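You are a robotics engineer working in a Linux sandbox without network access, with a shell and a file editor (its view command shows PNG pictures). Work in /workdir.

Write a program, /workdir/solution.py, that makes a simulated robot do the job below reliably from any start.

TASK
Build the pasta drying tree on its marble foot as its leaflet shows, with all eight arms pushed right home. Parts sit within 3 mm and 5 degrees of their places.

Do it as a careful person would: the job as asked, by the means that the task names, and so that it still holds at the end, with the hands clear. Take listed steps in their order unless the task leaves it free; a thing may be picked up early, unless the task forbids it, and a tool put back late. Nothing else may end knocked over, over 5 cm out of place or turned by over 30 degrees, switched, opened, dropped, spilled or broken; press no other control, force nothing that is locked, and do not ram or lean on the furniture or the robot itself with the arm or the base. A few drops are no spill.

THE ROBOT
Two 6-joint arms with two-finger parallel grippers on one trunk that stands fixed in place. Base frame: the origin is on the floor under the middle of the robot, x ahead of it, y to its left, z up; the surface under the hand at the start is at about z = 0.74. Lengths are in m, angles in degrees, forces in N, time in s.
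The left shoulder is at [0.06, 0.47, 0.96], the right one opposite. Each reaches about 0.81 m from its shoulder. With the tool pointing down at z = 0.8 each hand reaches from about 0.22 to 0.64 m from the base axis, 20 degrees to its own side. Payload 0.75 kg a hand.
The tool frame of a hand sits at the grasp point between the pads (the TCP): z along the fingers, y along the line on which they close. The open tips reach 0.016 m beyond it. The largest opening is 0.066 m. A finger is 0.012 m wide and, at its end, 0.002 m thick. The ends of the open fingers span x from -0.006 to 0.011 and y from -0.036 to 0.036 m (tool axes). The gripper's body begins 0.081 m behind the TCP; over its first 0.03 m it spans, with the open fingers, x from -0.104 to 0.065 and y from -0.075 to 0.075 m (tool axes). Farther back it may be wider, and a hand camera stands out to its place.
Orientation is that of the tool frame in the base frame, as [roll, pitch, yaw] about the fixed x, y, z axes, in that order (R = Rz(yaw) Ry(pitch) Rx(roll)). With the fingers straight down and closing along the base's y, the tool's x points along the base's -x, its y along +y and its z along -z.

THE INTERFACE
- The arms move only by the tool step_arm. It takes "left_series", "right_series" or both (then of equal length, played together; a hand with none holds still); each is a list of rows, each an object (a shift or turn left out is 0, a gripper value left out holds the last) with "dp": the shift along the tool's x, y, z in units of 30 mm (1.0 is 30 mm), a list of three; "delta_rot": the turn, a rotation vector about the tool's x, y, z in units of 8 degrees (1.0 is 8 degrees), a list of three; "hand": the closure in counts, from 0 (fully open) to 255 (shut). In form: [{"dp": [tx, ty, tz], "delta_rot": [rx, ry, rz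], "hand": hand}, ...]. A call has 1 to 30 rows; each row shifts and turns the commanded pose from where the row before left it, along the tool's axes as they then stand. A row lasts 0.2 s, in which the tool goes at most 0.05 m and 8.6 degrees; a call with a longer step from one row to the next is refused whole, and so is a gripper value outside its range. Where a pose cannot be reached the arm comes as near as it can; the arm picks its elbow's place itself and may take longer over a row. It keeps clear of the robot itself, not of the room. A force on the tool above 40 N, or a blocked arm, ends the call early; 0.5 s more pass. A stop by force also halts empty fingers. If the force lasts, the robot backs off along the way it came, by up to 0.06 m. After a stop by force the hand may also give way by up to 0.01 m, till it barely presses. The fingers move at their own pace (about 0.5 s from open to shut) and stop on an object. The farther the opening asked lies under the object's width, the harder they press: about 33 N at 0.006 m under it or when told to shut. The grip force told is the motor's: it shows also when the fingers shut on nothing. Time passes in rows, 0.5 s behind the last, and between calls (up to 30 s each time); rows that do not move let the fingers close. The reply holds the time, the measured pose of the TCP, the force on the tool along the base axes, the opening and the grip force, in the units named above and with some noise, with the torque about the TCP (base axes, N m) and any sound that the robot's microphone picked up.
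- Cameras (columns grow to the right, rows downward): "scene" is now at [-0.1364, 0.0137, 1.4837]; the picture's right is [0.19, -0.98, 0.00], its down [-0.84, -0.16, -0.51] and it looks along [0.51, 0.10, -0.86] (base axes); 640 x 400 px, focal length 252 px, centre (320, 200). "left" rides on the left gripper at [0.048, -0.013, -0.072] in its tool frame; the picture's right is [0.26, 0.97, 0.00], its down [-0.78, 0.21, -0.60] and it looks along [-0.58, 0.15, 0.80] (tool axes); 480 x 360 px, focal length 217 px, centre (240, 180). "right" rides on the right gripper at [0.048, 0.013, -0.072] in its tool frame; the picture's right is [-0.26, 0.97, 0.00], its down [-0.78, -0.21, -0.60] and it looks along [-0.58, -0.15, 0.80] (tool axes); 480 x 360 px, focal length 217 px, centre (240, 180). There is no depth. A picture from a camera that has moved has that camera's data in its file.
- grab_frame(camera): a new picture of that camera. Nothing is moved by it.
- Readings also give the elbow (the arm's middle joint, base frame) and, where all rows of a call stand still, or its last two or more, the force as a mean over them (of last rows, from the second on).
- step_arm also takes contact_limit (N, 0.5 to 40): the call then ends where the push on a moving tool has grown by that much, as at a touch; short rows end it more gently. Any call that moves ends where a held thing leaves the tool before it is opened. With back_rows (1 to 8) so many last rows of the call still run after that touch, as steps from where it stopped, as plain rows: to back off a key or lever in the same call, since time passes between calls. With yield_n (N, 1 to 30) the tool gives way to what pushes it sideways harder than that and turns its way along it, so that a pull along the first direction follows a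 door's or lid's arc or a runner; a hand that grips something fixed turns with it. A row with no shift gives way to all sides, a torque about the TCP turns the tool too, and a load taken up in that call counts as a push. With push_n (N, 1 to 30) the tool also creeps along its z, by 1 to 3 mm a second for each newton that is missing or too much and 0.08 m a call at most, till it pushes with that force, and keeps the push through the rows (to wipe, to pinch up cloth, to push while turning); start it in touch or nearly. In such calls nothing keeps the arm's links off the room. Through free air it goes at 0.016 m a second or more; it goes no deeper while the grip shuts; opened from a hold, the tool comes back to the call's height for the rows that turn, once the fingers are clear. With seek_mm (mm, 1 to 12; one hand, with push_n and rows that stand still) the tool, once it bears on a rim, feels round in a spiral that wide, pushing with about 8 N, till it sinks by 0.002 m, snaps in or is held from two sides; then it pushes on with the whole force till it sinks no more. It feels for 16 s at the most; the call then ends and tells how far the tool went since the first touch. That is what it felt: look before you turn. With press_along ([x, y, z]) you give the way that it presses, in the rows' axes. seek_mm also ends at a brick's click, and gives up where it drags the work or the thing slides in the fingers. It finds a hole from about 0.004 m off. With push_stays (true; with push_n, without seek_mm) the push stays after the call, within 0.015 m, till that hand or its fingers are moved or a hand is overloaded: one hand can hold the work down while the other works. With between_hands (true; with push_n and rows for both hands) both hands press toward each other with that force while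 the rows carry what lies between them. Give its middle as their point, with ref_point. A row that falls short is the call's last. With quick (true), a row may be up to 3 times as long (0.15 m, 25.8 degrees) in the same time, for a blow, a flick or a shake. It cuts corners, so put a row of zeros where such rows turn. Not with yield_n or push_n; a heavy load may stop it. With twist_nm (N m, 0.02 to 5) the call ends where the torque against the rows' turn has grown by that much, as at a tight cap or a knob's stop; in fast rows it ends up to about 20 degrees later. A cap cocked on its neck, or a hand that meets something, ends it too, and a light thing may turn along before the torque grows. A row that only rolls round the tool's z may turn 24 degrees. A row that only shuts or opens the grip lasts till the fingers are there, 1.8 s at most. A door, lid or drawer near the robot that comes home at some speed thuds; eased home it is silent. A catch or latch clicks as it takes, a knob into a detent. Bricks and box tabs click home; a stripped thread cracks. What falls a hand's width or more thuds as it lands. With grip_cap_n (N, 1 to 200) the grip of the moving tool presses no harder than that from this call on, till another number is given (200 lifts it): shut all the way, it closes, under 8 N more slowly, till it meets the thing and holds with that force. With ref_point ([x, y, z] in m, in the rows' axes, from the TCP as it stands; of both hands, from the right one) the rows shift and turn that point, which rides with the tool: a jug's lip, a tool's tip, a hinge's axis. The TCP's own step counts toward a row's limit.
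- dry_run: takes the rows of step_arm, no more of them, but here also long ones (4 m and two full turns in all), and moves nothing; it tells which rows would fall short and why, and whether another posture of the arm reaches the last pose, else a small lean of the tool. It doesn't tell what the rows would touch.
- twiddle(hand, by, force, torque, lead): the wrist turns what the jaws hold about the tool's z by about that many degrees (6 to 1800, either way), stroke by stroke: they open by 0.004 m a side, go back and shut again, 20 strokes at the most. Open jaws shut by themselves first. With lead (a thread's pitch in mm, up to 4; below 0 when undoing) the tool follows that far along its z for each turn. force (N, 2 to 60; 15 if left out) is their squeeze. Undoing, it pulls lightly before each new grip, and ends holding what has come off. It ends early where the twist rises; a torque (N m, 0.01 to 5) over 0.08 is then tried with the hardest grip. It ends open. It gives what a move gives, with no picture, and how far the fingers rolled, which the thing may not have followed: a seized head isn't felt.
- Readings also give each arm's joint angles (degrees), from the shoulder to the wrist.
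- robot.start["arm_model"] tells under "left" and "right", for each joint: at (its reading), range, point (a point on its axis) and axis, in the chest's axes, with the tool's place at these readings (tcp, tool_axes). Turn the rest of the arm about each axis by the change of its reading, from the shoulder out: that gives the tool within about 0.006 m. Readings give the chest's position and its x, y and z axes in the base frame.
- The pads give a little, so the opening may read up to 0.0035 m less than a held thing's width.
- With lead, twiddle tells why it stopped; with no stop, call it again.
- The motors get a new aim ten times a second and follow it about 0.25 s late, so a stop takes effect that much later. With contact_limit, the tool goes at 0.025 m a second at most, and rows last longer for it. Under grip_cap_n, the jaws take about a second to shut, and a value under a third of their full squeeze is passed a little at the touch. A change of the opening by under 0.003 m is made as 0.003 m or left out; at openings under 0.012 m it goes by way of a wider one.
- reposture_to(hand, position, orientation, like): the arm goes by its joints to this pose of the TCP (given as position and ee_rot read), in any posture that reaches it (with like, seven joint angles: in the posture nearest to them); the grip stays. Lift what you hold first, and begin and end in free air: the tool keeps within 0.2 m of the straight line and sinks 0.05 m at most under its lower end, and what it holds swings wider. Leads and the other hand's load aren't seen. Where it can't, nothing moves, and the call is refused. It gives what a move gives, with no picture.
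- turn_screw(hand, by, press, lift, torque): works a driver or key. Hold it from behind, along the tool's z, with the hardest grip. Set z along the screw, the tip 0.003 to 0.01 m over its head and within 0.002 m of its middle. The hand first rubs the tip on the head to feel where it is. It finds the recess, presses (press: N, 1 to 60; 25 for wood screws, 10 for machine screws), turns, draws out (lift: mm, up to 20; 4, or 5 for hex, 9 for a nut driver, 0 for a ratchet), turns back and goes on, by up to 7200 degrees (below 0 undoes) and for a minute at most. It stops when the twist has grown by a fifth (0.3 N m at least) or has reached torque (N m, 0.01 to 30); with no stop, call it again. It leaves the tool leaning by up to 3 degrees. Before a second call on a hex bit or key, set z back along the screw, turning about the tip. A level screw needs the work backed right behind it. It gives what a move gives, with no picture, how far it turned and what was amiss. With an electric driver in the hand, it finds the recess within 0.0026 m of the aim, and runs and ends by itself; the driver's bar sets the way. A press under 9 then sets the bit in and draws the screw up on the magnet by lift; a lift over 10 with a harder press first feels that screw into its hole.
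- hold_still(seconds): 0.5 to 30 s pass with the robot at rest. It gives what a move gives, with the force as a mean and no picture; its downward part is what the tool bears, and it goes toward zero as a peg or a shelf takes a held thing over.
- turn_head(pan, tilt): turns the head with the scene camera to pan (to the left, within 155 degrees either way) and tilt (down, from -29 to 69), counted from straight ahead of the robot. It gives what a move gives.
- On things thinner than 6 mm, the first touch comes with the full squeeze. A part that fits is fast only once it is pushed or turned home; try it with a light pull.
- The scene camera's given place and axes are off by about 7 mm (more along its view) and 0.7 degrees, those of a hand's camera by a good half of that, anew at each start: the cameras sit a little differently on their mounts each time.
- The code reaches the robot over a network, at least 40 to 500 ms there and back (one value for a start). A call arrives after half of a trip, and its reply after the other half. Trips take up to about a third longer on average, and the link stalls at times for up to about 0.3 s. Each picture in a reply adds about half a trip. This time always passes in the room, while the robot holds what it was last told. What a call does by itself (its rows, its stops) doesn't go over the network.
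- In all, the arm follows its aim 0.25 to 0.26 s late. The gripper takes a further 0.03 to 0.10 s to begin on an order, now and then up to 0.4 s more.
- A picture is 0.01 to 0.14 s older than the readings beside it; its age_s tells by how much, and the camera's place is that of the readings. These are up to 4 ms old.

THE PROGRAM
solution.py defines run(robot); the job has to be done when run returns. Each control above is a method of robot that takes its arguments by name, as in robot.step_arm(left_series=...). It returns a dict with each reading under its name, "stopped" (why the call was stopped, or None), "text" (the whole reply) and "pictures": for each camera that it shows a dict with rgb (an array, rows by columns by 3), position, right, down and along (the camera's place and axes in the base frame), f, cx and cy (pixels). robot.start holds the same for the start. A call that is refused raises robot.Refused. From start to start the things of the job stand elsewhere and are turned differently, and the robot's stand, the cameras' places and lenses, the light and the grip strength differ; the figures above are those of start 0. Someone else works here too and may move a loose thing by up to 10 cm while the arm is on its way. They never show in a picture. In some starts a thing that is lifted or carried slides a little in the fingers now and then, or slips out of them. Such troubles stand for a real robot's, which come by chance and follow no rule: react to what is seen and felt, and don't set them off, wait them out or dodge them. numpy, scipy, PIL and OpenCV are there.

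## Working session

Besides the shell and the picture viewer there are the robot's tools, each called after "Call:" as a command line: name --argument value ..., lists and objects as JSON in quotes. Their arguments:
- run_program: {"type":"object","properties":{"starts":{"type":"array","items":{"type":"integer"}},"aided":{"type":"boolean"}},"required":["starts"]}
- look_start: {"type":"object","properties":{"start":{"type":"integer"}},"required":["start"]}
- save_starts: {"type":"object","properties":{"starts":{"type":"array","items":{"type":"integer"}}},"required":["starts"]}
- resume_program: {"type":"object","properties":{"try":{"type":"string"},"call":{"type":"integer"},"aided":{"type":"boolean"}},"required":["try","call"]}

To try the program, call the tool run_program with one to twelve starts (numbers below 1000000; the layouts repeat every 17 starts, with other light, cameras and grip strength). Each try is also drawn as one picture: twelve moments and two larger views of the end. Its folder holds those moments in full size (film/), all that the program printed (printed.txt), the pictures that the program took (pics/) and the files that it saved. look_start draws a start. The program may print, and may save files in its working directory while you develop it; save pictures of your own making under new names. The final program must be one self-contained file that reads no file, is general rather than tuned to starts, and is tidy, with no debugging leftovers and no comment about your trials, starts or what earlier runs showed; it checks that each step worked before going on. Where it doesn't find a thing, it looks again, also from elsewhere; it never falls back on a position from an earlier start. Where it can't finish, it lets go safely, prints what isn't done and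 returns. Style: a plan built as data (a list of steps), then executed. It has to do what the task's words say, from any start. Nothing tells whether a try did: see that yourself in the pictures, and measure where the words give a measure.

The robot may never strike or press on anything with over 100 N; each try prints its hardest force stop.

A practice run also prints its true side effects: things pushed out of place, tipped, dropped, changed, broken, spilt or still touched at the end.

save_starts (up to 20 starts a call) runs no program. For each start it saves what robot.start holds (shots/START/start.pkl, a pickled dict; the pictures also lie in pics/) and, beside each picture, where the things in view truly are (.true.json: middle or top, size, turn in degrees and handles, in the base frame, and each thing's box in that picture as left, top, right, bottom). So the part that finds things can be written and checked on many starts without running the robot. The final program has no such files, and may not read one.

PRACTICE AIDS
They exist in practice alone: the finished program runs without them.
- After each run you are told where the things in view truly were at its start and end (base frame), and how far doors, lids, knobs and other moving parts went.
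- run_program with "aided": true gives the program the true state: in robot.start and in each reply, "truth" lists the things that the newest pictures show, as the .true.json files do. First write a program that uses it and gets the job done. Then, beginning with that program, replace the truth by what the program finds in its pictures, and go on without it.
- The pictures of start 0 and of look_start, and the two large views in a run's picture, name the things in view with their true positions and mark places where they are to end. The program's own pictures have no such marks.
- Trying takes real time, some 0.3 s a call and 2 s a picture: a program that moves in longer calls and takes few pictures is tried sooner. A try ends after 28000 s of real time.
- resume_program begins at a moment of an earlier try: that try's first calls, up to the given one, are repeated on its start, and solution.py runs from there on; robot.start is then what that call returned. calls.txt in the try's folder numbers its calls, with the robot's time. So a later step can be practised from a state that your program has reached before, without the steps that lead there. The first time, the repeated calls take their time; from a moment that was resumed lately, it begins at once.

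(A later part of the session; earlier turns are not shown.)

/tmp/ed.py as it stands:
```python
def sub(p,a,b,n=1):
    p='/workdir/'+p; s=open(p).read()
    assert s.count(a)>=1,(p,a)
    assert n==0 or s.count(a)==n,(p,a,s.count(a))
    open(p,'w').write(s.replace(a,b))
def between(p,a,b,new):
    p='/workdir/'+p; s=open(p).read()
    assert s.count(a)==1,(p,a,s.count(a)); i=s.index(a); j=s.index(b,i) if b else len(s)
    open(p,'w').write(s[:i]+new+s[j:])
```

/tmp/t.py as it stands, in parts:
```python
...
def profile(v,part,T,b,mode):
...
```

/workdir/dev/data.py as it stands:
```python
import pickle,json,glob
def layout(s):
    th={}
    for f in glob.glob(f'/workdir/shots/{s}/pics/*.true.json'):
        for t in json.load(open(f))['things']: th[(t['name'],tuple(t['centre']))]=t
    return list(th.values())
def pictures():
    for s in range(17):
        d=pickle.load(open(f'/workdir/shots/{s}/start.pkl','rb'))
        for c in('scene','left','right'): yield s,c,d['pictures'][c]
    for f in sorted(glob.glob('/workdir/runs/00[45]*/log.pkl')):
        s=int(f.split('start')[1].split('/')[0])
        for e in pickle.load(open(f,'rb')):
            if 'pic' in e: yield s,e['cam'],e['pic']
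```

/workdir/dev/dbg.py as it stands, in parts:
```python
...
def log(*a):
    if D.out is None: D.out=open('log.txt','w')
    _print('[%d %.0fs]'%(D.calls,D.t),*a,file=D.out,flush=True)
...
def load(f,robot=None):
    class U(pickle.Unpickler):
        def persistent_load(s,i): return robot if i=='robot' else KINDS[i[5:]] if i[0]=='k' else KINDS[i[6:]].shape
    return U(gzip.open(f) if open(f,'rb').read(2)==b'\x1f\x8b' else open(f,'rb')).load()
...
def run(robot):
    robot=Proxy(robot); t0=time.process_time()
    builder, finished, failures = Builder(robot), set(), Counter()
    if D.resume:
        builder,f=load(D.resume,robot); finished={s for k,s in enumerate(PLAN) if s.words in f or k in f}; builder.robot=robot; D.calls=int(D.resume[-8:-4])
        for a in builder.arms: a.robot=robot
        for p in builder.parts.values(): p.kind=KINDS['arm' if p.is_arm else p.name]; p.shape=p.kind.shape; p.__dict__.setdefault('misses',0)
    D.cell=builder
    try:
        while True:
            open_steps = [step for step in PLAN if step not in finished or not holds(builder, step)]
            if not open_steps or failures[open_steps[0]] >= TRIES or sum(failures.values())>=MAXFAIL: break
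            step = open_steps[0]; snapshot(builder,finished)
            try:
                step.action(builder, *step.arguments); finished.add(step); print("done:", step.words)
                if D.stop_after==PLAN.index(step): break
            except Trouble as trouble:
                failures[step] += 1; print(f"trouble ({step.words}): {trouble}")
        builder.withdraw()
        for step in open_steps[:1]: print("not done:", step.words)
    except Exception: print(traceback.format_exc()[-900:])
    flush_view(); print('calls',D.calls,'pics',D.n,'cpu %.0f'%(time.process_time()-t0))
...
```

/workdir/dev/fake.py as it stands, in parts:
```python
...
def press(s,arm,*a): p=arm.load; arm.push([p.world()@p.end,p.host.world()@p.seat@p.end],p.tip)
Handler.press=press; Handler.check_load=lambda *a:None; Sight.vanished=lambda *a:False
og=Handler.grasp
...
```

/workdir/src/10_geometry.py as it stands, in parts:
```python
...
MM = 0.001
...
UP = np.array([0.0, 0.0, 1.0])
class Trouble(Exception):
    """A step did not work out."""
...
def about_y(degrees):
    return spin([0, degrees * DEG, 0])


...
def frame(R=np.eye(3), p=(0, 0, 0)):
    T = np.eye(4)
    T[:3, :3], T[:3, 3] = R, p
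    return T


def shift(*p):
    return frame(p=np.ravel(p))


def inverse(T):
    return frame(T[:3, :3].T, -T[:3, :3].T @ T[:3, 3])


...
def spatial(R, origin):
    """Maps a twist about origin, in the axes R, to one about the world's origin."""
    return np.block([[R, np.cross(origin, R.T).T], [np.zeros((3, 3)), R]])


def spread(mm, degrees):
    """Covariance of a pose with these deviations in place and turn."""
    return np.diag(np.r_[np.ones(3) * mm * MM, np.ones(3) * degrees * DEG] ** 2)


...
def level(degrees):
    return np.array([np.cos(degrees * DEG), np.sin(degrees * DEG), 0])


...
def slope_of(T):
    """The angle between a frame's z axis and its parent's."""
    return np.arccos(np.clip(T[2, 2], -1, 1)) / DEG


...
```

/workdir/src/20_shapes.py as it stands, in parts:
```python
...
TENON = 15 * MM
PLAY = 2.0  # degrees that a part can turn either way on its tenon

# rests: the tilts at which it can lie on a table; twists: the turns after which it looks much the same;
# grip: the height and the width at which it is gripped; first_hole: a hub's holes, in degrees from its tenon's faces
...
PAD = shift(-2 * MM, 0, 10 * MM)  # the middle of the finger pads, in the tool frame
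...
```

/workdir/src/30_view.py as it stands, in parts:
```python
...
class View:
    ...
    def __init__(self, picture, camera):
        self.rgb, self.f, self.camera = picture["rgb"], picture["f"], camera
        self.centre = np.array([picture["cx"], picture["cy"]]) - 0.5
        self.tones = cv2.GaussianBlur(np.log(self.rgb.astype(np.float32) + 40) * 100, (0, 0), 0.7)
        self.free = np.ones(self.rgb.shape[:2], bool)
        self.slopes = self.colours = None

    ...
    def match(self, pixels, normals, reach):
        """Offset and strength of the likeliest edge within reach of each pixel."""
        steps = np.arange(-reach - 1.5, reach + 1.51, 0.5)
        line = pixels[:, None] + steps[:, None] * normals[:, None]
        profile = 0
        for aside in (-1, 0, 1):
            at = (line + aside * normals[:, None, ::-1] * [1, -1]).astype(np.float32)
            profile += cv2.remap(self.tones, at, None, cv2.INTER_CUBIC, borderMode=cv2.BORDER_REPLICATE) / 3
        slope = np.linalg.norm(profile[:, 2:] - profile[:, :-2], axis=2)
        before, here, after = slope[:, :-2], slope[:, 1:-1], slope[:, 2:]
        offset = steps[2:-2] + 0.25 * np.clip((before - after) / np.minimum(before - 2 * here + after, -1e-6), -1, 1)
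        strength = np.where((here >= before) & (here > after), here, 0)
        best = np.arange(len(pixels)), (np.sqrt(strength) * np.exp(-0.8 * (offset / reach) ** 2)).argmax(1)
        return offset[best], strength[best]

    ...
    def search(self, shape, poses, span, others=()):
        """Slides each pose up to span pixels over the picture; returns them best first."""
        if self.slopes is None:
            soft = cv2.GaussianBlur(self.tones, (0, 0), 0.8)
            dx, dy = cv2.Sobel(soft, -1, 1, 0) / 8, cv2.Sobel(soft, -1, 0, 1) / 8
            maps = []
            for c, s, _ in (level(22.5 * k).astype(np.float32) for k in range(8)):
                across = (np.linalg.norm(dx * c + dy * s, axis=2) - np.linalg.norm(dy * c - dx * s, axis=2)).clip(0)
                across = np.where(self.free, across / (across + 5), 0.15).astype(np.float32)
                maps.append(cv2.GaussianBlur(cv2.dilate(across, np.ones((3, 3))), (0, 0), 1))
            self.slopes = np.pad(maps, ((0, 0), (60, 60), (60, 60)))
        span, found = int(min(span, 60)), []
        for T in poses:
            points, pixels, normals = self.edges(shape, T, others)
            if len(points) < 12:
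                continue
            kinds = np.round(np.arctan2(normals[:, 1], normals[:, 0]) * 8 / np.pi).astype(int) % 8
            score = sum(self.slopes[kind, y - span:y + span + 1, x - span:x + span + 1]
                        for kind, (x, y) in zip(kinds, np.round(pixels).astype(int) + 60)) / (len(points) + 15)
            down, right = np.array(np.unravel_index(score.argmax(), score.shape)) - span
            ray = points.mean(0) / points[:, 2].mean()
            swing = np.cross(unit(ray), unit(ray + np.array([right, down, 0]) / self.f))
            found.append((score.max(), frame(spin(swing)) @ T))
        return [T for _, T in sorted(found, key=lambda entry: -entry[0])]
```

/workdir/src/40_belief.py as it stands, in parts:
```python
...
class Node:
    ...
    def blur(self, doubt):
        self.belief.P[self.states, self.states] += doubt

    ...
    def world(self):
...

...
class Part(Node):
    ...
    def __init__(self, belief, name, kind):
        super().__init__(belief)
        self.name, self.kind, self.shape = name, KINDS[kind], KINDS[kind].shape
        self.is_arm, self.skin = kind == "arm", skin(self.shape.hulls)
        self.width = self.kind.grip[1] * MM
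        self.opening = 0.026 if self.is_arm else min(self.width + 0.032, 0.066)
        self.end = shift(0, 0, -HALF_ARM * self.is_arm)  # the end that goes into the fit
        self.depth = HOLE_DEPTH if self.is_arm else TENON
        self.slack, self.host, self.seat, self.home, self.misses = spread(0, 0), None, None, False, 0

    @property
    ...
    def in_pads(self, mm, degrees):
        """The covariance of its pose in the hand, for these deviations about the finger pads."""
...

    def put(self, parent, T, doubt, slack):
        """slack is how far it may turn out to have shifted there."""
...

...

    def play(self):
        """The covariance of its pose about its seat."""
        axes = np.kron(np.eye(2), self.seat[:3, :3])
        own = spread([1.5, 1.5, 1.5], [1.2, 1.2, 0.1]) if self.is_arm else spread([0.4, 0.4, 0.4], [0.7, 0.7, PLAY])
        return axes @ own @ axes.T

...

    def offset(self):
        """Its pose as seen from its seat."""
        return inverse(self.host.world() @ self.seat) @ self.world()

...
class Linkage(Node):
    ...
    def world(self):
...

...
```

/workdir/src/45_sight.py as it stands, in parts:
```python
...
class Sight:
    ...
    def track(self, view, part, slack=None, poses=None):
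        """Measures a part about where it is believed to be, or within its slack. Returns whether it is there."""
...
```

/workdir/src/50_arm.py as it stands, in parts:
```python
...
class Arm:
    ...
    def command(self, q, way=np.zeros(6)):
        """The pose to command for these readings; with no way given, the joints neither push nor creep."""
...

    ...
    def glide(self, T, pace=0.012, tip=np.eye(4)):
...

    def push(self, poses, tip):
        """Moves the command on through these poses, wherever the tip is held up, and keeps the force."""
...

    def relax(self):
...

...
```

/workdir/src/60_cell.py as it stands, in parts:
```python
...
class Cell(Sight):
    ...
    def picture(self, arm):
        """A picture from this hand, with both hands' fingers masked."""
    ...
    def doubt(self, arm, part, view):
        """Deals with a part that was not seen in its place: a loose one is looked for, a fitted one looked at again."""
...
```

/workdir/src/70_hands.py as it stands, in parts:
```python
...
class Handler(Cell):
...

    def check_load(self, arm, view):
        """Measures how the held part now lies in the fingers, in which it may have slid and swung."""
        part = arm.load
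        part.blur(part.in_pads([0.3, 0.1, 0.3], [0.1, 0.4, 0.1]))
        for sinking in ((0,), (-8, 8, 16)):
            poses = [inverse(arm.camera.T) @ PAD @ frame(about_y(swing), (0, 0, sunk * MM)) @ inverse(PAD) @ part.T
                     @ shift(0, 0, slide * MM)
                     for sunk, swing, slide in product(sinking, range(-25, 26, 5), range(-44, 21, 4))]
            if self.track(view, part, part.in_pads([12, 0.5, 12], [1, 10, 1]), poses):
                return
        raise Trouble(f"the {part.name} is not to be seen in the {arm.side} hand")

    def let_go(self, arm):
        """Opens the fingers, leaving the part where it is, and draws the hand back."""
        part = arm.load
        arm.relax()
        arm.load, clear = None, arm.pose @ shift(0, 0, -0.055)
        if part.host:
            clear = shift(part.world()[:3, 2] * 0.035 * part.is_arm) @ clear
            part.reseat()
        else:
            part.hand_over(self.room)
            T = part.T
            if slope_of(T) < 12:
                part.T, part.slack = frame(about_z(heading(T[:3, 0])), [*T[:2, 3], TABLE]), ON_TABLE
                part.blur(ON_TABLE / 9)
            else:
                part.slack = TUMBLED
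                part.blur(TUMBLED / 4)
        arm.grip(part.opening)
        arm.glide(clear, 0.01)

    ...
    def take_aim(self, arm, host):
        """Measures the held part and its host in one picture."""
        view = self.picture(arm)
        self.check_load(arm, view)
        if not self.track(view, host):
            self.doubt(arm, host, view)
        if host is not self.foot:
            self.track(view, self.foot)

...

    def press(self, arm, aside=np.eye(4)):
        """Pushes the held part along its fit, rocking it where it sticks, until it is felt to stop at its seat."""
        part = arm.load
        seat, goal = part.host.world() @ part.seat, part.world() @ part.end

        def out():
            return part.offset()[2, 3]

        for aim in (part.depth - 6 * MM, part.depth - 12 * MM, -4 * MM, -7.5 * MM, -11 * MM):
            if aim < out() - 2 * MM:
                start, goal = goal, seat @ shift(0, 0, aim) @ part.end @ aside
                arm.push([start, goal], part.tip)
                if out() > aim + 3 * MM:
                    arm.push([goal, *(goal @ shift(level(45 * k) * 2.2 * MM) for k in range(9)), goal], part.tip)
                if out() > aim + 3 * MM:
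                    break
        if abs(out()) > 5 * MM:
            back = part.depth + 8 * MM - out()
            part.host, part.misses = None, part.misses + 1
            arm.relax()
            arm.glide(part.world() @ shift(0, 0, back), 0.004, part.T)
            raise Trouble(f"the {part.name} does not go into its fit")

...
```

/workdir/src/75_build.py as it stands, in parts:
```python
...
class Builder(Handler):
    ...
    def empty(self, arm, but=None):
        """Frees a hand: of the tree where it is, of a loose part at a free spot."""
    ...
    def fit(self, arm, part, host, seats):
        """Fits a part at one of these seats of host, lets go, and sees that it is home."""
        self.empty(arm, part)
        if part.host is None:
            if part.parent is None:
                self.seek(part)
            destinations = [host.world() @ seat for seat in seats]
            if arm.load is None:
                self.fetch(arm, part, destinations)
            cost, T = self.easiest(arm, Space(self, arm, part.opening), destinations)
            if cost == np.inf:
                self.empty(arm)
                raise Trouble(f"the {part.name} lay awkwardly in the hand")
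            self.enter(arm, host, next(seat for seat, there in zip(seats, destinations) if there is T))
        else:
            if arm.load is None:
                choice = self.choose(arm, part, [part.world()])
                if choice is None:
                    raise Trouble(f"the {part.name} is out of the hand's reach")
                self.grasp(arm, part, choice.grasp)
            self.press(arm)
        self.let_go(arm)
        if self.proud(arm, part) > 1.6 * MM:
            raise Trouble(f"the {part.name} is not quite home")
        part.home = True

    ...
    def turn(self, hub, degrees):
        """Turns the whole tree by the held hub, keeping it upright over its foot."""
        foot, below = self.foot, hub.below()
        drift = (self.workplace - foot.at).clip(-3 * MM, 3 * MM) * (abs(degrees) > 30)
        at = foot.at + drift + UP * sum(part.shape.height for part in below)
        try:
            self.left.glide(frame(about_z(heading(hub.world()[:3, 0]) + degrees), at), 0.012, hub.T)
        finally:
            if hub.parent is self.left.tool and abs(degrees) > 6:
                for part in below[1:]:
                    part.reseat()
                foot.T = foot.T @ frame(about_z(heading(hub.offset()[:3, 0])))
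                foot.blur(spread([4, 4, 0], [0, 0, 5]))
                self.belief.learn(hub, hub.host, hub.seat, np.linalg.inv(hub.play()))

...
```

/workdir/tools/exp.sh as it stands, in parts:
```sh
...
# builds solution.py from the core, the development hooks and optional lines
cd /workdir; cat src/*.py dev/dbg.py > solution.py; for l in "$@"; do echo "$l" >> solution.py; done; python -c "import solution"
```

```bash
cd /workdir; cat > /tmp/e.py <<'EOF'
import sys; sys.path.insert(0,'/workdir/tools')
from ed import *
sub('src/30_view.py','''cv2.GaussianBlur(np.log(self.rgb.astype(np.float32) + 40) * 100, (0, 0), 0.7)''','''cv2.GaussianBlur(self.rgb.astype(np.float32) + 40, (0, 0), 0.7)''')
sub('src/30_view.py','''borderMode=cv2.BORDER_REPLICATE) / 3
''','''borderMode=cv2.BORDER_REPLICATE)
        profile *= 100 / profile.mean(1, keepdims=True)
''')
sub('src/30_view.py','soft = cv2.GaussianBlur(self.tones, (0, 0), 0.8)','soft = cv2.GaussianBlur(np.log(self.tones) * 100, (0, 0), 0.8)')
sub('src/20_shapes.py','''PLAY = 2.0  # degrees that a part can turn either way on its tenon
''','''PLAY = 2.0  # degrees that a part can turn either way on its tenon
DROOP = 1.7  # degrees that an arm sinks in its hole
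''')
between('src/40_belief.py','    def play(self):','    def offset(self):','''    def in_seat(self, mm, degrees):
        """The covariance of its pose on its host, for these deviations about its seated end."""
        lever = spatial(self.seat[:3, :3], self.seat[:3, :3] @ (self.end[:3, 3] + UP * self.depth / 2))
        return lever @ spread(mm, degrees) @ lever.T

    def play(self):
        return self.in_seat(0.4, [0.7, 0.7, PLAY])

    def reseat(self):
        pivot = self.end @ shift(UP * self.depth / 2)
        rest = self.seat @ pivot @ frame(about_y(DROOP * self.is_arm)) @ inverse(pivot)
        self.put(self.host, rest, self.play(), self.in_seat([2, 2, 6], 3))

''')
between('src/70_hands.py','    def check_load(self, arm, view):','    def let_go(self, arm):','''    def check_load(self, arm, view):
        """Measures how the held part now lies in the fingers, in which it may have slid and swung."""
        part = arm.load
        part.blur(part.in_pads([0.3, 0.1, 0.3], [0.1, 0.4, 0.1]))
        for sinking in ((0,), (-8, 8, 16)):
            poses = [inverse(arm.camera.T) @ PAD @ frame(about_y(swing), (0, 0, sunk * MM)) @ inverse(PAD) @ part.T
                     @ shift(0, 0, slide * MM)
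                     for sunk, swing, slide in product(sinking, range(-25, 26, 5), range(-44, 21, 4))]
            if self.track(view, part, part.in_pads([12, 0.5, 12], [1, 10, 1]), poses):
                return True
        return False

''')
sub('src/70_hands.py','''        self.check_load(arm, view)
        if not self.track(view, host):''','''        if not self.check_load(arm, view):
            arm.load.misses += 1
            raise Trouble(f"the {arm.load.name} is not to be seen in the {arm.side} hand")
        if not self.track(view, host):''')
between('src/70_hands.py','    def press(self, arm, aside=np.eye(4)):',None,'''    def drive(self, arm, aside, lead):
        """Pushes the held part along its fit in stages, stirring it where it sticks, until it is felt to stop.

        The arm is soft, so it presses the harder the greater the lead of its command.
        """
        part = arm.load
        seat, goal = part.host.world() @ part.seat, part.world() @ part.end

        def out():
            return part.offset()[2, 3]

        for aim in (part.depth - 6 * MM, part.depth - 12 * MM, -4 * MM, -8 * MM, -12 * MM):
            if aim < out() - 2 * MM:
                start, goal = goal, seat @ shift(0, 0, aim) @ part.end @ aside
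                arm.push([start, goal], part.tip)
                if out() > aim + 3 * MM and abs(out()) > 1.5 * MM:
                    yielded = (inverse(goal) @ part.world() @ part.end)[:2, 3].clip(-1.5 * MM, 1.5 * MM)
                    middle = goal @ shift(*-yielded, MM)
                    arm.push([goal, *(middle @ shift(level(45 * k) * (1 + k / 8) * MM) for k in range(17)), goal], part.tip)
                if out() > aim + lead:
                    return

    def press(self, arm, aside=np.eye(4)):
        """Brings the held part home by feel and sees that it is there; else draws it out again."""
        part = arm.load
        for lead, within in ((3 * MM, 2.5 * MM), (8 * MM, 5 * MM)):
            self.drive(arm, aside, lead)
            if part.offset()[2, 3] > part.depth - 2.5 * MM:
                break
            view = self.picture(arm)
            self.check_load(arm, view)
            self.track(view, part.host)
            T = part.offset()
            if slope_of(T) > 7 or np.linalg.norm((T @ part.end)[:2, 3]) > 5 * MM:
                break
            if abs(T[2, 3]) < within:
                return
        back = part.depth + 8 * MM - part.offset()[2, 3]
        part.host, part.misses = None, part.misses + 1
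        arm.relax()
        arm.glide(part.world() @ shift(0, 0, back), 0.004, part.T)
        raise Trouble(f"the {part.name} does not go into its fit")

    def proud(self, arm, part):
        """How far a fitted part is seen to stand out of its seat."""
        part.blur(part.in_seat([0.2, 0.2, 3], 0.3 if part.is_arm else 1.5))
        view = self.picture(arm)
        self.track(view, part.host)
        if not self.track(view, part):
            self.doubt(arm, part, view)
        T = part.offset()
        return T[2, 3] + max(0, slope_of(T) - 2 - DROOP * part.is_arm) * MM
''')
sub('src/75_build.py','''        if self.proud(arm, part) > 1.6 * MM:
            raise''','''        if self.proud(arm, part) > (2.2 + 1.5 * part.presses) * MM:
            part.presses += 1
            raise''')
sub('src/40_belief.py','''        self.slack, self.host, self.seat, self.home, self.misses = spread(0, 0), None, None, False, 0
''','''        self.slack, self.host, self.seat, self.home = spread(0, 0), None, None, False
        self.misses = self.presses = 0  # how often it failed to go in, and was pressed again
''')
sub('src/75_build.py','''        self.empty(arm, part)
        if part.host is None:
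''','''        self.empty(arm, part)
        if part.host is None:
            if part.misses > 3:
                self.empty(arm)
                part.misses = 0
''')
sub('src/75_build.py','UP * sum(part.shape.height for part in below)','UP * (sum(part.shape.height for part in below) - 1.5 * MM)')
sub('dev/dbg.py',"p.__dict__.setdefault('misses',0)","p.__dict__.setdefault('misses',0); p.__dict__.setdefault('presses',0)")
EOF
python /tmp/e.py; tools/exp.sh "MAXFAIL=12"; python dev/fake.py 2 | cut -c1-300
```

```text
2 2s calls 66 rows 672 pics 28 foot [437.  84.] W [437.  84.] | l:finial t25 s0.6 | l:column t35 s0.4 | 
   !! trouble (put the column on the foot): the column is not to be seen in the left hand
 | 
   !! trouble (put the column on the foot): the column is not to be seen in the left hand
 | 
   !! trouble (put the column on the foot): the column is not to be seen in the left hand
 | 
   !! trouble (put the column on the foot): the column is not to be seen in the left hand
 | l:column t35 s0.6 | 
   !! trouble (put the column on the foot): the column is not to be seen in the left hand
 | 
   !! trouble (put the column on the foot): the column is not to be seen in the left hand
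 | 
   !! trouble (put the column on the foot): the column is not to be seen in the left hand
 | 
   !! trouble (put the column on the foot): the column is not to be seen in the left hand
 | l:column t35 s0.6 | 
   !! trouble (put the column on the foot): the column is not to be seen in the left hand
 | 
   !! trouble (put the column on the foot): the column is not to be seen in the left hand
 | 
   !! not done: put the column on the foot
 | 
   !! not done: put the dark hub on the column
 | 
   !! not done: push arm 1 of 4 home in the dark hub
 | 
   !! not done: push arm 2 of 4 home in the dark hub
 | 
   !! not done: push arm 3 of 4 home in the dark hub
 | 
   !! not done: push arm 4 of 4 home in the dark hub
 | 
   !! not done: square up the tree under the dark hub
 | 
   !! not done: put the spacer on the dark hub
 | 
   !! not done: put the teal hub on the spacer
 | 
   !! not done: push arm 1 of 4 home in the teal hub
 | 
   !! not done: push arm 2 of 4 home in the teal hub
 | 
   !! not done: push arm 3 of 4 home in the teal hub
 | 
   !! not done: push arm 4 of 4 home in the teal hub
 | 
   !! not done: square up the tree under the teal hub
 | 
   !! not done: put the finial on the teal hub
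```

```bash
cd /workdir; sed -i 's/Handler.check_load=lambda \*a:None/Handler.check_load=lambda *a:True/' dev/fake.py; python dev/fake.py 2 | cut -c1-300
```

```text
2 4s calls 295 rows 2645 pics 89 foot [437.  84.] W [437.  84.] | l:finial t25 s0.6 | l:column t35 s0.4 | l:dark hub t35 s0.8 | r:arm 1 t25 s3.5 | r:arm 2 t25 s2.0 | r:arm 3 t25 s0.9 | r:arm 4 t25 s0.4 | l:spacer t25 s0.6 | l:teal hub t35 s0.6 | r:arm 8 t25 s0.4 | l:finial t26 s0.7
```

Call:
run_program --starts '[0,1,5,9]' --aided true

```text
start 0: the program ran to its end; ended at 1190 s after 551 calls; force stops 0; side effects: none; picture: runs/020_start0/film.png
truly, at the start (base frame, m): marble foot middle [0.434, 0.022, 0.76], turned -101.0 degrees; tall column middle [0.329, 0.437, 0.812], turned -178.0 degrees; dark hub middle [0.468, 0.426, 0.765], turned -21.0 degrees; short spacer middle [0.449, 0.294, 0.767], turned -170.0 degrees; teal hub middle [0.396, 0.191, 0.765], turned -13.0 degrees; ball finial middle [0.563, 0.343, 0.766], turned -154.0 degrees; drying arm middle [0.291, -0.246, 0.761], turned -180.0 degrees; drying arm middle [0.326, -0.239, 0.761], turned -180.0 degrees; drying arm middle [0.36, -0.232, 0.761], turned -180.0 degrees; drying arm middle [0.394, -0.226, 0.761], turned -180.0 degrees; drying arm middle [0.429, -0.219, 0.761], turned -180.0 degrees; drying arm middle [0.463, -0.212, 0.761], turned -180.0 degrees; drying arm middle [0.497, -0.206, 0.761], turned -180.0 degrees; drying arm middle [0.532, -0.199, 0.761], turned -180.0 degrees; arm rest middle [0.411, -0.222, 0.75], turned -79.0 degrees; leaflet middle [0.699, -0.17, 0.873], turned -90.0 degrees
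truly, at the end (base frame, m): marble foot middle [0.439, -0.003, 0.76], turned -31.0 degrees; tall column middle [0.439, -0.004, 0.838], turned -32.0 degrees; dark hub middle [0.439, -0.004, 0.921], turned 148.0 degrees; short spacer middle [0.439, -0.004, 0.959], turned -124.0 degrees; teal hub middle [0.439, -0.004, 0.997], turned 145.0 degrees; ball finial middle [0.439, -0.004, 1.034], turned -125.0 degrees; drying arm middle [0.52, 0.017, 0.919], turned -167.0 degrees; drying arm middle [0.419, 0.077, 0.919], turned -77.0 degrees; drying arm middle [0.358, -0.024, 0.919], turned 13.0 degrees; drying arm middle [0.459, -0.083, 0.919], turned 103.0 degrees; drying arm middle [0.506, -0.051, 0.995], turned 145.0 degrees; drying arm middle [0.486, 0.063, 0.995], turned -125.0 degrees; drying arm middle [0.373, 0.043, 0.995], turned -35.0 degrees; drying arm middle [0.393, -0.07, 0.995], turned 55.0 degrees
[269] trouble (push arm 4 of 4 home in the dark hub): the arm 7 does not go into its fit
[415] trouble (push arm 2 of 4 home in the teal hub): the arm 1 does not go into its fit
[522] trouble (put the finial on the teal hub): the finial was not seen where it should be
[551] calls 551 pics 127 cpu 66

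start 1: the program ran to its end; ended at 1178 s after 615 calls; force stops 0; side effects: none; picture: runs/020_start1/film.png
truly, at the start (base frame, m): marble foot middle [0.497, -0.041, 0.76], turned -116.0 degrees; tall column middle [0.452, 0.168, 0.812], turned 16.0 degrees; dark hub middle [0.373, 0.223, 0.765], turned 135.0 degrees; short spacer middle [0.511, 0.271, 0.767], turned -82.0 degrees; teal hub middle [0.346, -0.082, 0.765], turned 19.0 degrees; ball finial middle [0.452, 0.345, 0.766], turned 19.0 degrees; drying arm middle [0.364, -0.307, 0.761], turned 0.0 degrees; drying arm middle [0.398, -0.302, 0.761], turned 0.0 degrees; drying arm middle [0.433, -0.297, 0.761], turned 0.0 degrees; drying arm middle [0.468, -0.291, 0.761], turned 0.0 degrees; drying arm middle [0.502, -0.286, 0.761], turned 0.0 degrees; drying arm middle [0.537, -0.281, 0.761], turned 0.0 degrees; drying arm middle [0.571, -0.276, 0.761], turned 0.0 degrees; drying arm middle [0.606, -0.271, 0.761], turned 0.0 degrees; arm rest middle [0.485, -0.289, 0.75], turned -82.0 degrees
truly, at the end (base frame, m): marble foot middle [0.425, -0.004, 0.76], turned -35.0 degrees; tall column middle [0.425, -0.004, 0.838], turned 145.0 degrees; dark hub middle [0.425, -0.004, 0.921], turned -35.0 degrees; short spacer middle [0.425, -0.004, 0.959], turned -35.0 degrees; teal hub middle [0.425, -0.004, 0.997], turned 55.0 degrees; ball finial middle [0.425, -0.004, 1.034], turned 55.0 degrees; drying arm middle [0.507, 0.013, 0.919], turned -169.0 degrees; drying arm middle [0.408, 0.077, 0.919], turned -79.0 degrees; drying arm middle [0.344, -0.02, 0.919], turned 11.0 degrees; drying arm middle [0.442, -0.085, 0.919], turned 101.0 degrees; drying arm middle [0.492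, -0.053, 0.995], turned 144.0 degrees; drying arm middle [0.473, 0.062, 0.995], turned -125.0 degrees; drying arm middle [0.359, 0.044, 0.995], turned -35.0 degrees; drying arm middle [0.378, -0.07, 0.995], turned 140.0 degrees
[533] trouble (push arm 4 of 4 home in the teal hub): the teal hub was not seen where it should be
[537] trouble (push arm 4 of 4 home in the teal hub): the teal hub was not seen where it should be
[599] trouble (put the finial on the teal hub): the finial is not quite home
[615] calls 615 pics 123 cpu 52

start 5: the program ran to its end; ended at 1175 s after 606 calls; force stops 0; side effects: none; picture: runs/020_start5/film.png
truly, at the start (base frame, m): marble foot middle [0.421, -0.003, 0.76], turned 179.0 degrees; tall column middle [0.567, -0.003, 0.812], turned -67.0 degrees; dark hub middle [0.427, 0.343, 0.765], turned -118.0 degrees; short spacer middle [0.302, 0.192, 0.767], turned 3.0 degrees; teal hub middle [0.452, 0.211, 0.765], turned -26.0 degrees; ball finial middle [0.297, 0.299, 0.766], turned 116.0 degrees; drying arm middle [0.301, -0.182, 0.761], turned 0.0 degrees; drying arm middle [0.336, -0.183, 0.761], turned 0.0 degrees; drying arm middle [0.371, -0.185, 0.761], turned 0.0 degrees; drying arm middle [0.406, -0.187, 0.761], turned 0.0 degrees; drying arm middle [0.441, -0.189, 0.761], turned 0.0 degrees; drying arm middle [0.476, -0.191, 0.761], turned 0.0 degrees; drying arm middle [0.511, -0.192, 0.761], turned 0.0 degrees; drying arm middle [0.546, -0.194, 0.761], turned 0.0 degrees; arm rest middle [0.424, -0.188, 0.75], turned -93.0 degrees
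truly, at the end (base frame, m): marble foot middle [0.371, 0.037, 0.76], turned -33.0 degrees; tall column middle [0.37, 0.037, 0.838], turned 146.0 degrees; dark hub middle [0.371, 0.037, 0.921], turned 56.0 degrees; short spacer middle [0.371, 0.037, 0.959], turned -34.0 degrees; teal hub middle [0.371, 0.037, 0.997], turned 145.0 degrees; ball finial middle [0.371, 0.037, 1.034], turned 55.0 degrees; drying arm middle [0.453, 0.055, 0.919], turned -168.0 degrees; drying arm middle [0.352, 0.118, 0.919], turned -78.0 degrees; drying arm middle [0.289, 0.019, 0.919], turned 11.0 degrees; drying arm middle [0.388, -0.043, 0.919], turned 101.0 degrees; drying arm middle [0.436, -0.011, 0.995], turned 144.0 degrees; drying arm middle [0.419, 0.103, 0.995], turned -126.0 degrees; drying arm middle [0.304, 0.084, 0.995], turned -35.0 degrees; drying arm middle [0.325, -0.031, 0.995], turned 55.0 degrees
[78] trouble (put the column on the foot): the column could not be taken as it lay
[100] trouble (put the column on the foot): the column could not be taken as it lay
[606] calls 606 pics 125 cpu 59

start 9: the program ran to its end; ended at 385 s after 197 calls; force stops 0; side effects: pt arm is still touched; picture: runs/020_start9/film.png
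truly, at the start (base frame, m): marble foot middle [0.528, -0.201, 0.76], turned 156.0 degrees; tall column middle [0.541, -0.041, 0.812], turned -84.0 degrees; dark hub middle [0.578, 0.095, 0.765], turned -117.0 degrees; short spacer middle [0.43, 0.268, 0.767], turned -32.0 degrees; teal hub middle [0.46, 0.118, 0.765], turned -74.0 degrees; ball finial middle [0.635, 0.296, 0.766], turned 76.0 degrees; drying arm middle [0.365, -0.41, 0.761], turned 0.0 degrees; drying arm middle [0.4, -0.411, 0.761], turned 0.0 degrees; drying arm middle [0.435, -0.412, 0.761], turned 0.0 degrees; drying arm middle [0.47, -0.413, 0.761], turned 0.0 degrees; drying arm middle [0.505, -0.415, 0.761], turned 0.0 degrees; drying arm middle [0.54, -0.416, 0.761], turned 0.0 degrees; drying arm middle [0.575, -0.417, 0.761], turned 0.0 degrees; drying arm middle [0.61, -0.418, 0.761], turned 0.0 degrees; arm rest middle [0.488, -0.414, 0.75], turned -92.0 degrees; leaflet middle [0.799, -0.32, 0.873], turned -90.0 degrees
truly, at the end (base frame, m): marble foot middle [0.413, -0.019, 0.76], turned 87.0 degrees; tall column middle [0.413, -0.019, 0.839], turned 176.0 degrees; dark hub middle [0.413, -0.019, 0.921], turned 175.0 degrees; short spacer middle [0.43, 0.268, 0.767], turned -32.0 degrees; teal hub middle [0.393, 0.217, 0.765], turned -30.0 degrees; ball finial middle [0.635, 0.296, 0.766], turned 76.0 degrees; drying arm middle [0.267, -0.5, 1.085], turned -180.0 degrees; drying arm middle [0.4, -0.411, 0.761], turned -4.0 degrees; drying arm middle [0.435, -0.412, 0.761], turned -4.0 degrees; drying arm middle [0.47, -0.413, 0.761], turned -4.0 degrees; drying arm middle [0.505, -0.415, 0.761], turned -5.0 degrees; drying arm middle [0.54, -0.416, 0.761], turned -5.0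 degrees; drying arm middle [0.575, -0.417, 0.761], turned -5.0 degrees; drying arm middle [0.61, -0.418, 0.761], turned -5.0 degrees; arm rest middle [0.487, -0.414, 0.75], turned -92.0 degrees
[156] trouble (push arm 1 of 4 home in the dark hub): the dark hub was not seen where it should be
[160] trouble (push arm 1 of 4 home in the dark hub): the dark hub was not seen where it should be
[164] trouble (push arm 1 of 4 home in the dark hub): the dark hub was not seen where it should be
[168] trouble (push arm 1 of 4 home in the dark hub): the dark hub was not seen where it should be
[172] trouble (push arm 1 of 4 home in the dark hub): the dark hub was not seen where it should be
[176] trouble (push arm 1 of 4 home in the dark hub): the dark hub was not seen where it should be
[180] trouble (push arm 1 of 4 home in the dark hub): the dark hub was not seen where it should be
[184] trouble (push arm 1 of 4 home in the dark hub): the dark hub was not seen where it should be
[188] trouble (push arm 1 of 4 home in the dark hub): the dark hub was not seen where it should be
[192] trouble (push arm 1 of 4 home in the dark hub): the dark hub was not seen where it should be
[196] there is no place to put the arm 7 down
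[197] not done: push arm 1 of 4 home in the dark hub
[197] calls 197 pics 56 cpu 29
```

View /workdir/runs/020_start0/film.png

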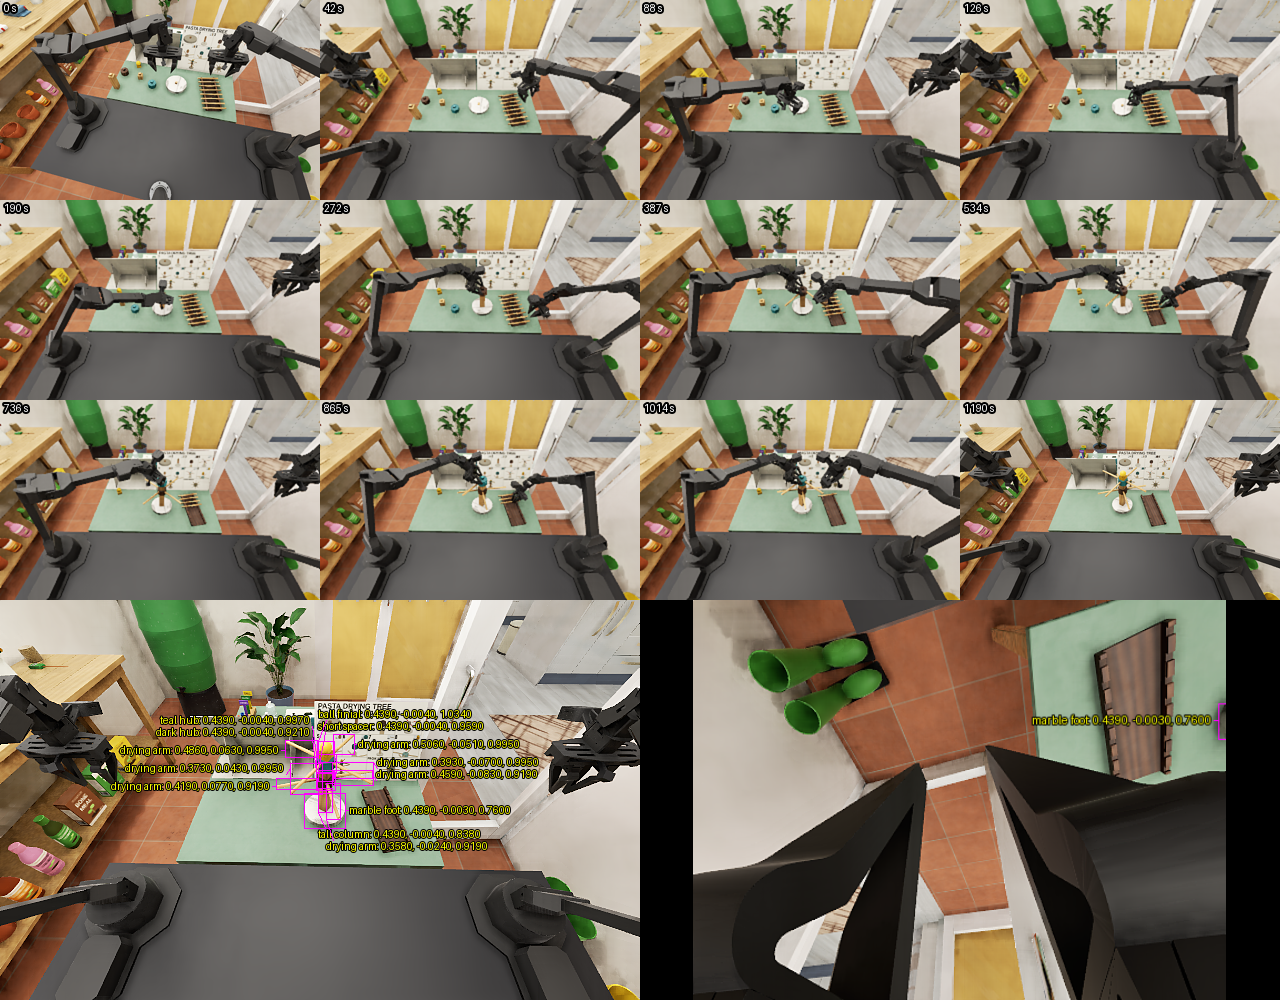

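```bash
cd /workdir; for s in 0 1 5 9; do ls -l --time-style=full-iso runs/020_start$s/{pic001.pkl,log.txt,film.png} | cut -c30-; done; tail -n +1 runs/020_start9/log.txt | sed -n '/GRASPED left dark hub/,$p' | tail -n +20 | head -70 | cut -c1-220
```

```text
220 1970-01-01 00:00:00.000000000 +0000 runs/020_start0/film.png
197 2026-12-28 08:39:00.751147574 +0000 runs/020_start0/log.txt
640 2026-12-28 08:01:24.969052533 +0000 runs/020_start0/pic001.pkl
812 1970-01-01 00:00:00.000000000 +0000 runs/020_start1/film.png
258 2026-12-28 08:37:40.421144290 +0000 runs/020_start1/log.txt
676 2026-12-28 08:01:24.613052518 +0000 runs/020_start1/pic001.pkl
369 1970-01-01 00:00:00.000000000 +0000 runs/020_start5/film.png
731 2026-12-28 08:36:10.853835374 +0000 runs/020_start5/log.txt
636 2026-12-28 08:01:24.953052533 +0000 runs/020_start5/pic001.pkl
508 1970-01-01 00:00:00.000000000 +0000 runs/020_start9/film.png
231 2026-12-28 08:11:01.922978614 +0000 runs/020_start9/log.txt
213 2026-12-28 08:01:25.029052536 +0000 runs/020_start9/pic001.pkl
[135 252s]      track column OK 1.00/34 [-0.  -0.4 -0.1 -0.1  0.  -0. ]
[135 252s]      track dark hub OK 0.87/267 [ 0.3  0.1 -0.3  0.1 -0.   0.1]
[135 252s]   PROUD dark hub -0.2 [ 0.1  0.1 -0.2  0.1  0.1  0. ] foot [410, -23, 760] y138 t0 | column [410, -23, 839] y-132 t0 | dark hub [411, -24, 922] y-132 t0
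[135 252s] ## done: put the dark hub on the column
[137 254s]  pic 34 left
[137 254s]      track dark hub OK 0.93/258 [-0.2 -0.1  0.2 -0.1 -0.   0. ]
[137 254s]      track column OK 0.95/19 [ 0.  -0.1 -0.  -0.  -0.   0. ]
[137 254s]      truth foot [410, -23, 760] y138 t0 | column [410, -23, 839] y-132 t0 | dark hub [411, -24, 922] y-132 t0
[138 257s]    settle left 1 [-0.2 -0.1 -0.1  0.1 -0.2  0.1]
[140 260s]   GRASPED left dark hub w 55.4 tilt 40 [ 1.5  0.  -0.7  0.   0.2 -0. ] q [-59.  29.  82.  23.  32. -29.]
[141 264s]   TURNED -60 -59.0 F [-14.8  13.5  -0.1] [410.1 -18.3 740.1]
[142 266s]   TURNED 2 2.3 F [10.5 -9.1  2.4] [410.1 -18.3 740.1]
[145 273s]  pic 35 right
[145 273s]      track arm 7 OK 0.91/154 [-0.4 -0.2  1.4 -0.   0.2 -0.4]
[146 276s]    settle right 1 [ 1.6  0.3  1.  -0.3 -0.2  0. ]
[147 276s]  pic 36 right
[147 276s]      track arm 7 OK 0.95/149 [-0.6 -1.5  1.4 -0.4  0.1 -0.1]
[148 278s]    settle right 1 [ 1.  -0.4 -0.3 -0.1 -0.2 -0.1]
[150 281s]   GRASPED right arm 7 w 8.6 tilt 25 [-0.5 -0.   0.7 -0.  -0.1 -0. ] q [  -7.   21.  131.   40.   38. -131.]
[154 292s]  pic 37 right
[154 292s]      track arm 7 OK 0.98/42 0.98/45 [ 0.5  0.2 -2.6  1.2 -1.8  0.5]
[156 296s]  pic 38 right
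[156 296s]      track dark hub OK 0.78/110 0.78/109 [-0.5  1.6  0.   1.1 -0.9  2.4]
[156 296s] ## trouble (push arm 1 of 4 home in the dark hub): the dark hub was not seen where it should be
[158 300s]  pic 39 right
[158 300s]      track arm 7 OK 0.98/43 0.98/44 [ 0.1 -0.1 -0.6 -0.1  0.2 -0. ]
[160 304s]  pic 40 right
[160 304s]      track dark hub OK 0.79/118 0.81/118 [-0.2  0.9  0.1  0.4 -0.1  0.5]
[160 304s] ## trouble (push arm 1 of 4 home in the dark hub): the dark hub was not seen where it should be
[162 308s]  pic 41 right
[162 308s]      track arm 7 OK 0.95/43 0.96/45 [ 0.1 -0.1 -0.3 -0.1  0.2 -0.1]
[164 312s]  pic 42 right
[164 312s]      track dark hub OK 0.83/116 [-0.3  0.4  0.1  0.2 -0.1  0.4]
[164 312s] ## trouble (push arm 1 of 4 home in the dark hub): the dark hub was not seen where it should be
[166 316s]  pic 43 right
[166 316s]      track arm 7 OK 0.95/43 0.95/44 [ 0.1 -0.  -0.4 -0.2  0.2 -0. ]
[168 320s]  pic 44 right
[168 320s]      track dark hub OK 0.77/115 0.80/116 [-0.1  0.1 -0.2  0.  -0.   0.1]
[168 320s] ## trouble (push arm 1 of 4 home in the dark hub): the dark hub was not seen where it should be
[170 325s]  pic 45 right
[170 325s]      track arm 7 OK 0.95/43 0.96/45 [ 0.1 -0.  -0.2 -0.2  0.2 -0.1]
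[172 329s]  pic 46 right
[172 329s]      track dark hub OK 0.83/122 [ 0.   0.5  0.2  0.1 -0.   0.1]
[172 329s] ## trouble (push arm 1 of 4 home in the dark hub): the dark hub was not seen where it should be
[174 333s]  pic 47 right
[174 333s]      track arm 7 OK 0.95/44 0.95/44 [ 0.  -0.  -0.2 -0.2  0.2 -0.1]
[176 337s]  pic 48 right
[176 337s]      track dark hub OK 0.82/115 [-0.2 -0.2 -0.3 -0.1  0.   0.1]
[176 337s] ## trouble (push arm 1 of 4 home in the dark hub): the dark hub was not seen where it should be
[178 341s]  pic 49 right
[178 341s]      track arm 7 OK 0.98/44 0.98/44 [ 0.  -0.  -0.2 -0.1  0.1 -0.1]
[180 346s]  pic 50 right
[180 346s]      track dark hub OK 0.79/117 0.80/117 [-0.3  0.6  0.3  0.2  0.   0.1]
[180 346s] ## trouble (push arm 1 of 4 home in the dark hub): the dark hub was not seen where it should be
[182 350s]  pic 51 right
[182 350s]      track arm 7 OK 0.98/45 0.98/44 [ 0. -0. -0. -0.  0. -0.]
[184 354s]  pic 52 right
[184 354s]      track dark hub OK 0.85/115 [ 0.2  0.   0.1  0.   0.  -0. ]
[184 354s] ## trouble (push arm 1 of 4 home in the dark hub): the dark hub was not seen where it should be
[186 358s]  pic 53 right
[186 358s]      track arm 7 OK 0.96/45 0.98/45 [ 0.  -0.  -0.1 -0.1  0.1 -0. ]
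[188 362s]  pic 54 right
[188 362s]      track dark hub OK 0.82/114 [-0.4  0.2 -0.1 -0.   0.1  0. ]
[188 362s] ## trouble (push arm 1 of 4 home in the dark hub): the dark hub was not seen where it should be
[190 366s]  pic 55 right
[190 366s]      track arm 7 OK 0.96/45 0.96/45 [ 0. -0. -0. -0.  0. -0.]
[192 371s]  pic 56 right
[192 371s]      track dark hub OK 0.78/122 0.80/123 [ 0.   0.1 -0.1 -0.   0.   0. ]
[192 371s] ## trouble (push arm 1 of 4 home in the dark hub): the dark hub was not seen where it should be
[196 381s] ## there is no place to put the arm 7 down
```

```bash
cd /workdir; grep -n "calibrate" runs/020_*/log.txt; python -c "
import cv2,numpy as np
a=[cv2.imread('runs/020_start9/fit%03d.jpg'%n) for n in (37,38)]
cv2.imwrite('/tmp/m.png',np.hstack(a))"
```

```text
runs/020_start0/log.txt:2:[2 2s]   calibrate left True [ 43.1 -14.1 -74.8]
runs/020_start0/log.txt:4:[5 5s]   calibrate right True [ 46.1  13.2 -68.7]
runs/020_start1/log.txt:2:[2 2s]   calibrate left True [ 49.1 -13.9 -76.5]
runs/020_start1/log.txt:4:[5 5s]   calibrate right True [ 51.8  17.8 -79.1]
runs/020_start5/log.txt:2:[2 2s]   calibrate left True [ 45.9 -10.8 -73.2]
runs/020_start5/log.txt:4:[5 5s]   calibrate right True [ 47.1  10.3 -71.3]
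runs/020_start9/log.txt:2:[2 2s]   calibrate left True [ 40.9 -12.3 -69.5]
runs/020_start9/log.txt:4:[5 5s]   calibrate right True [ 39.6  17.3 -67.5]
```

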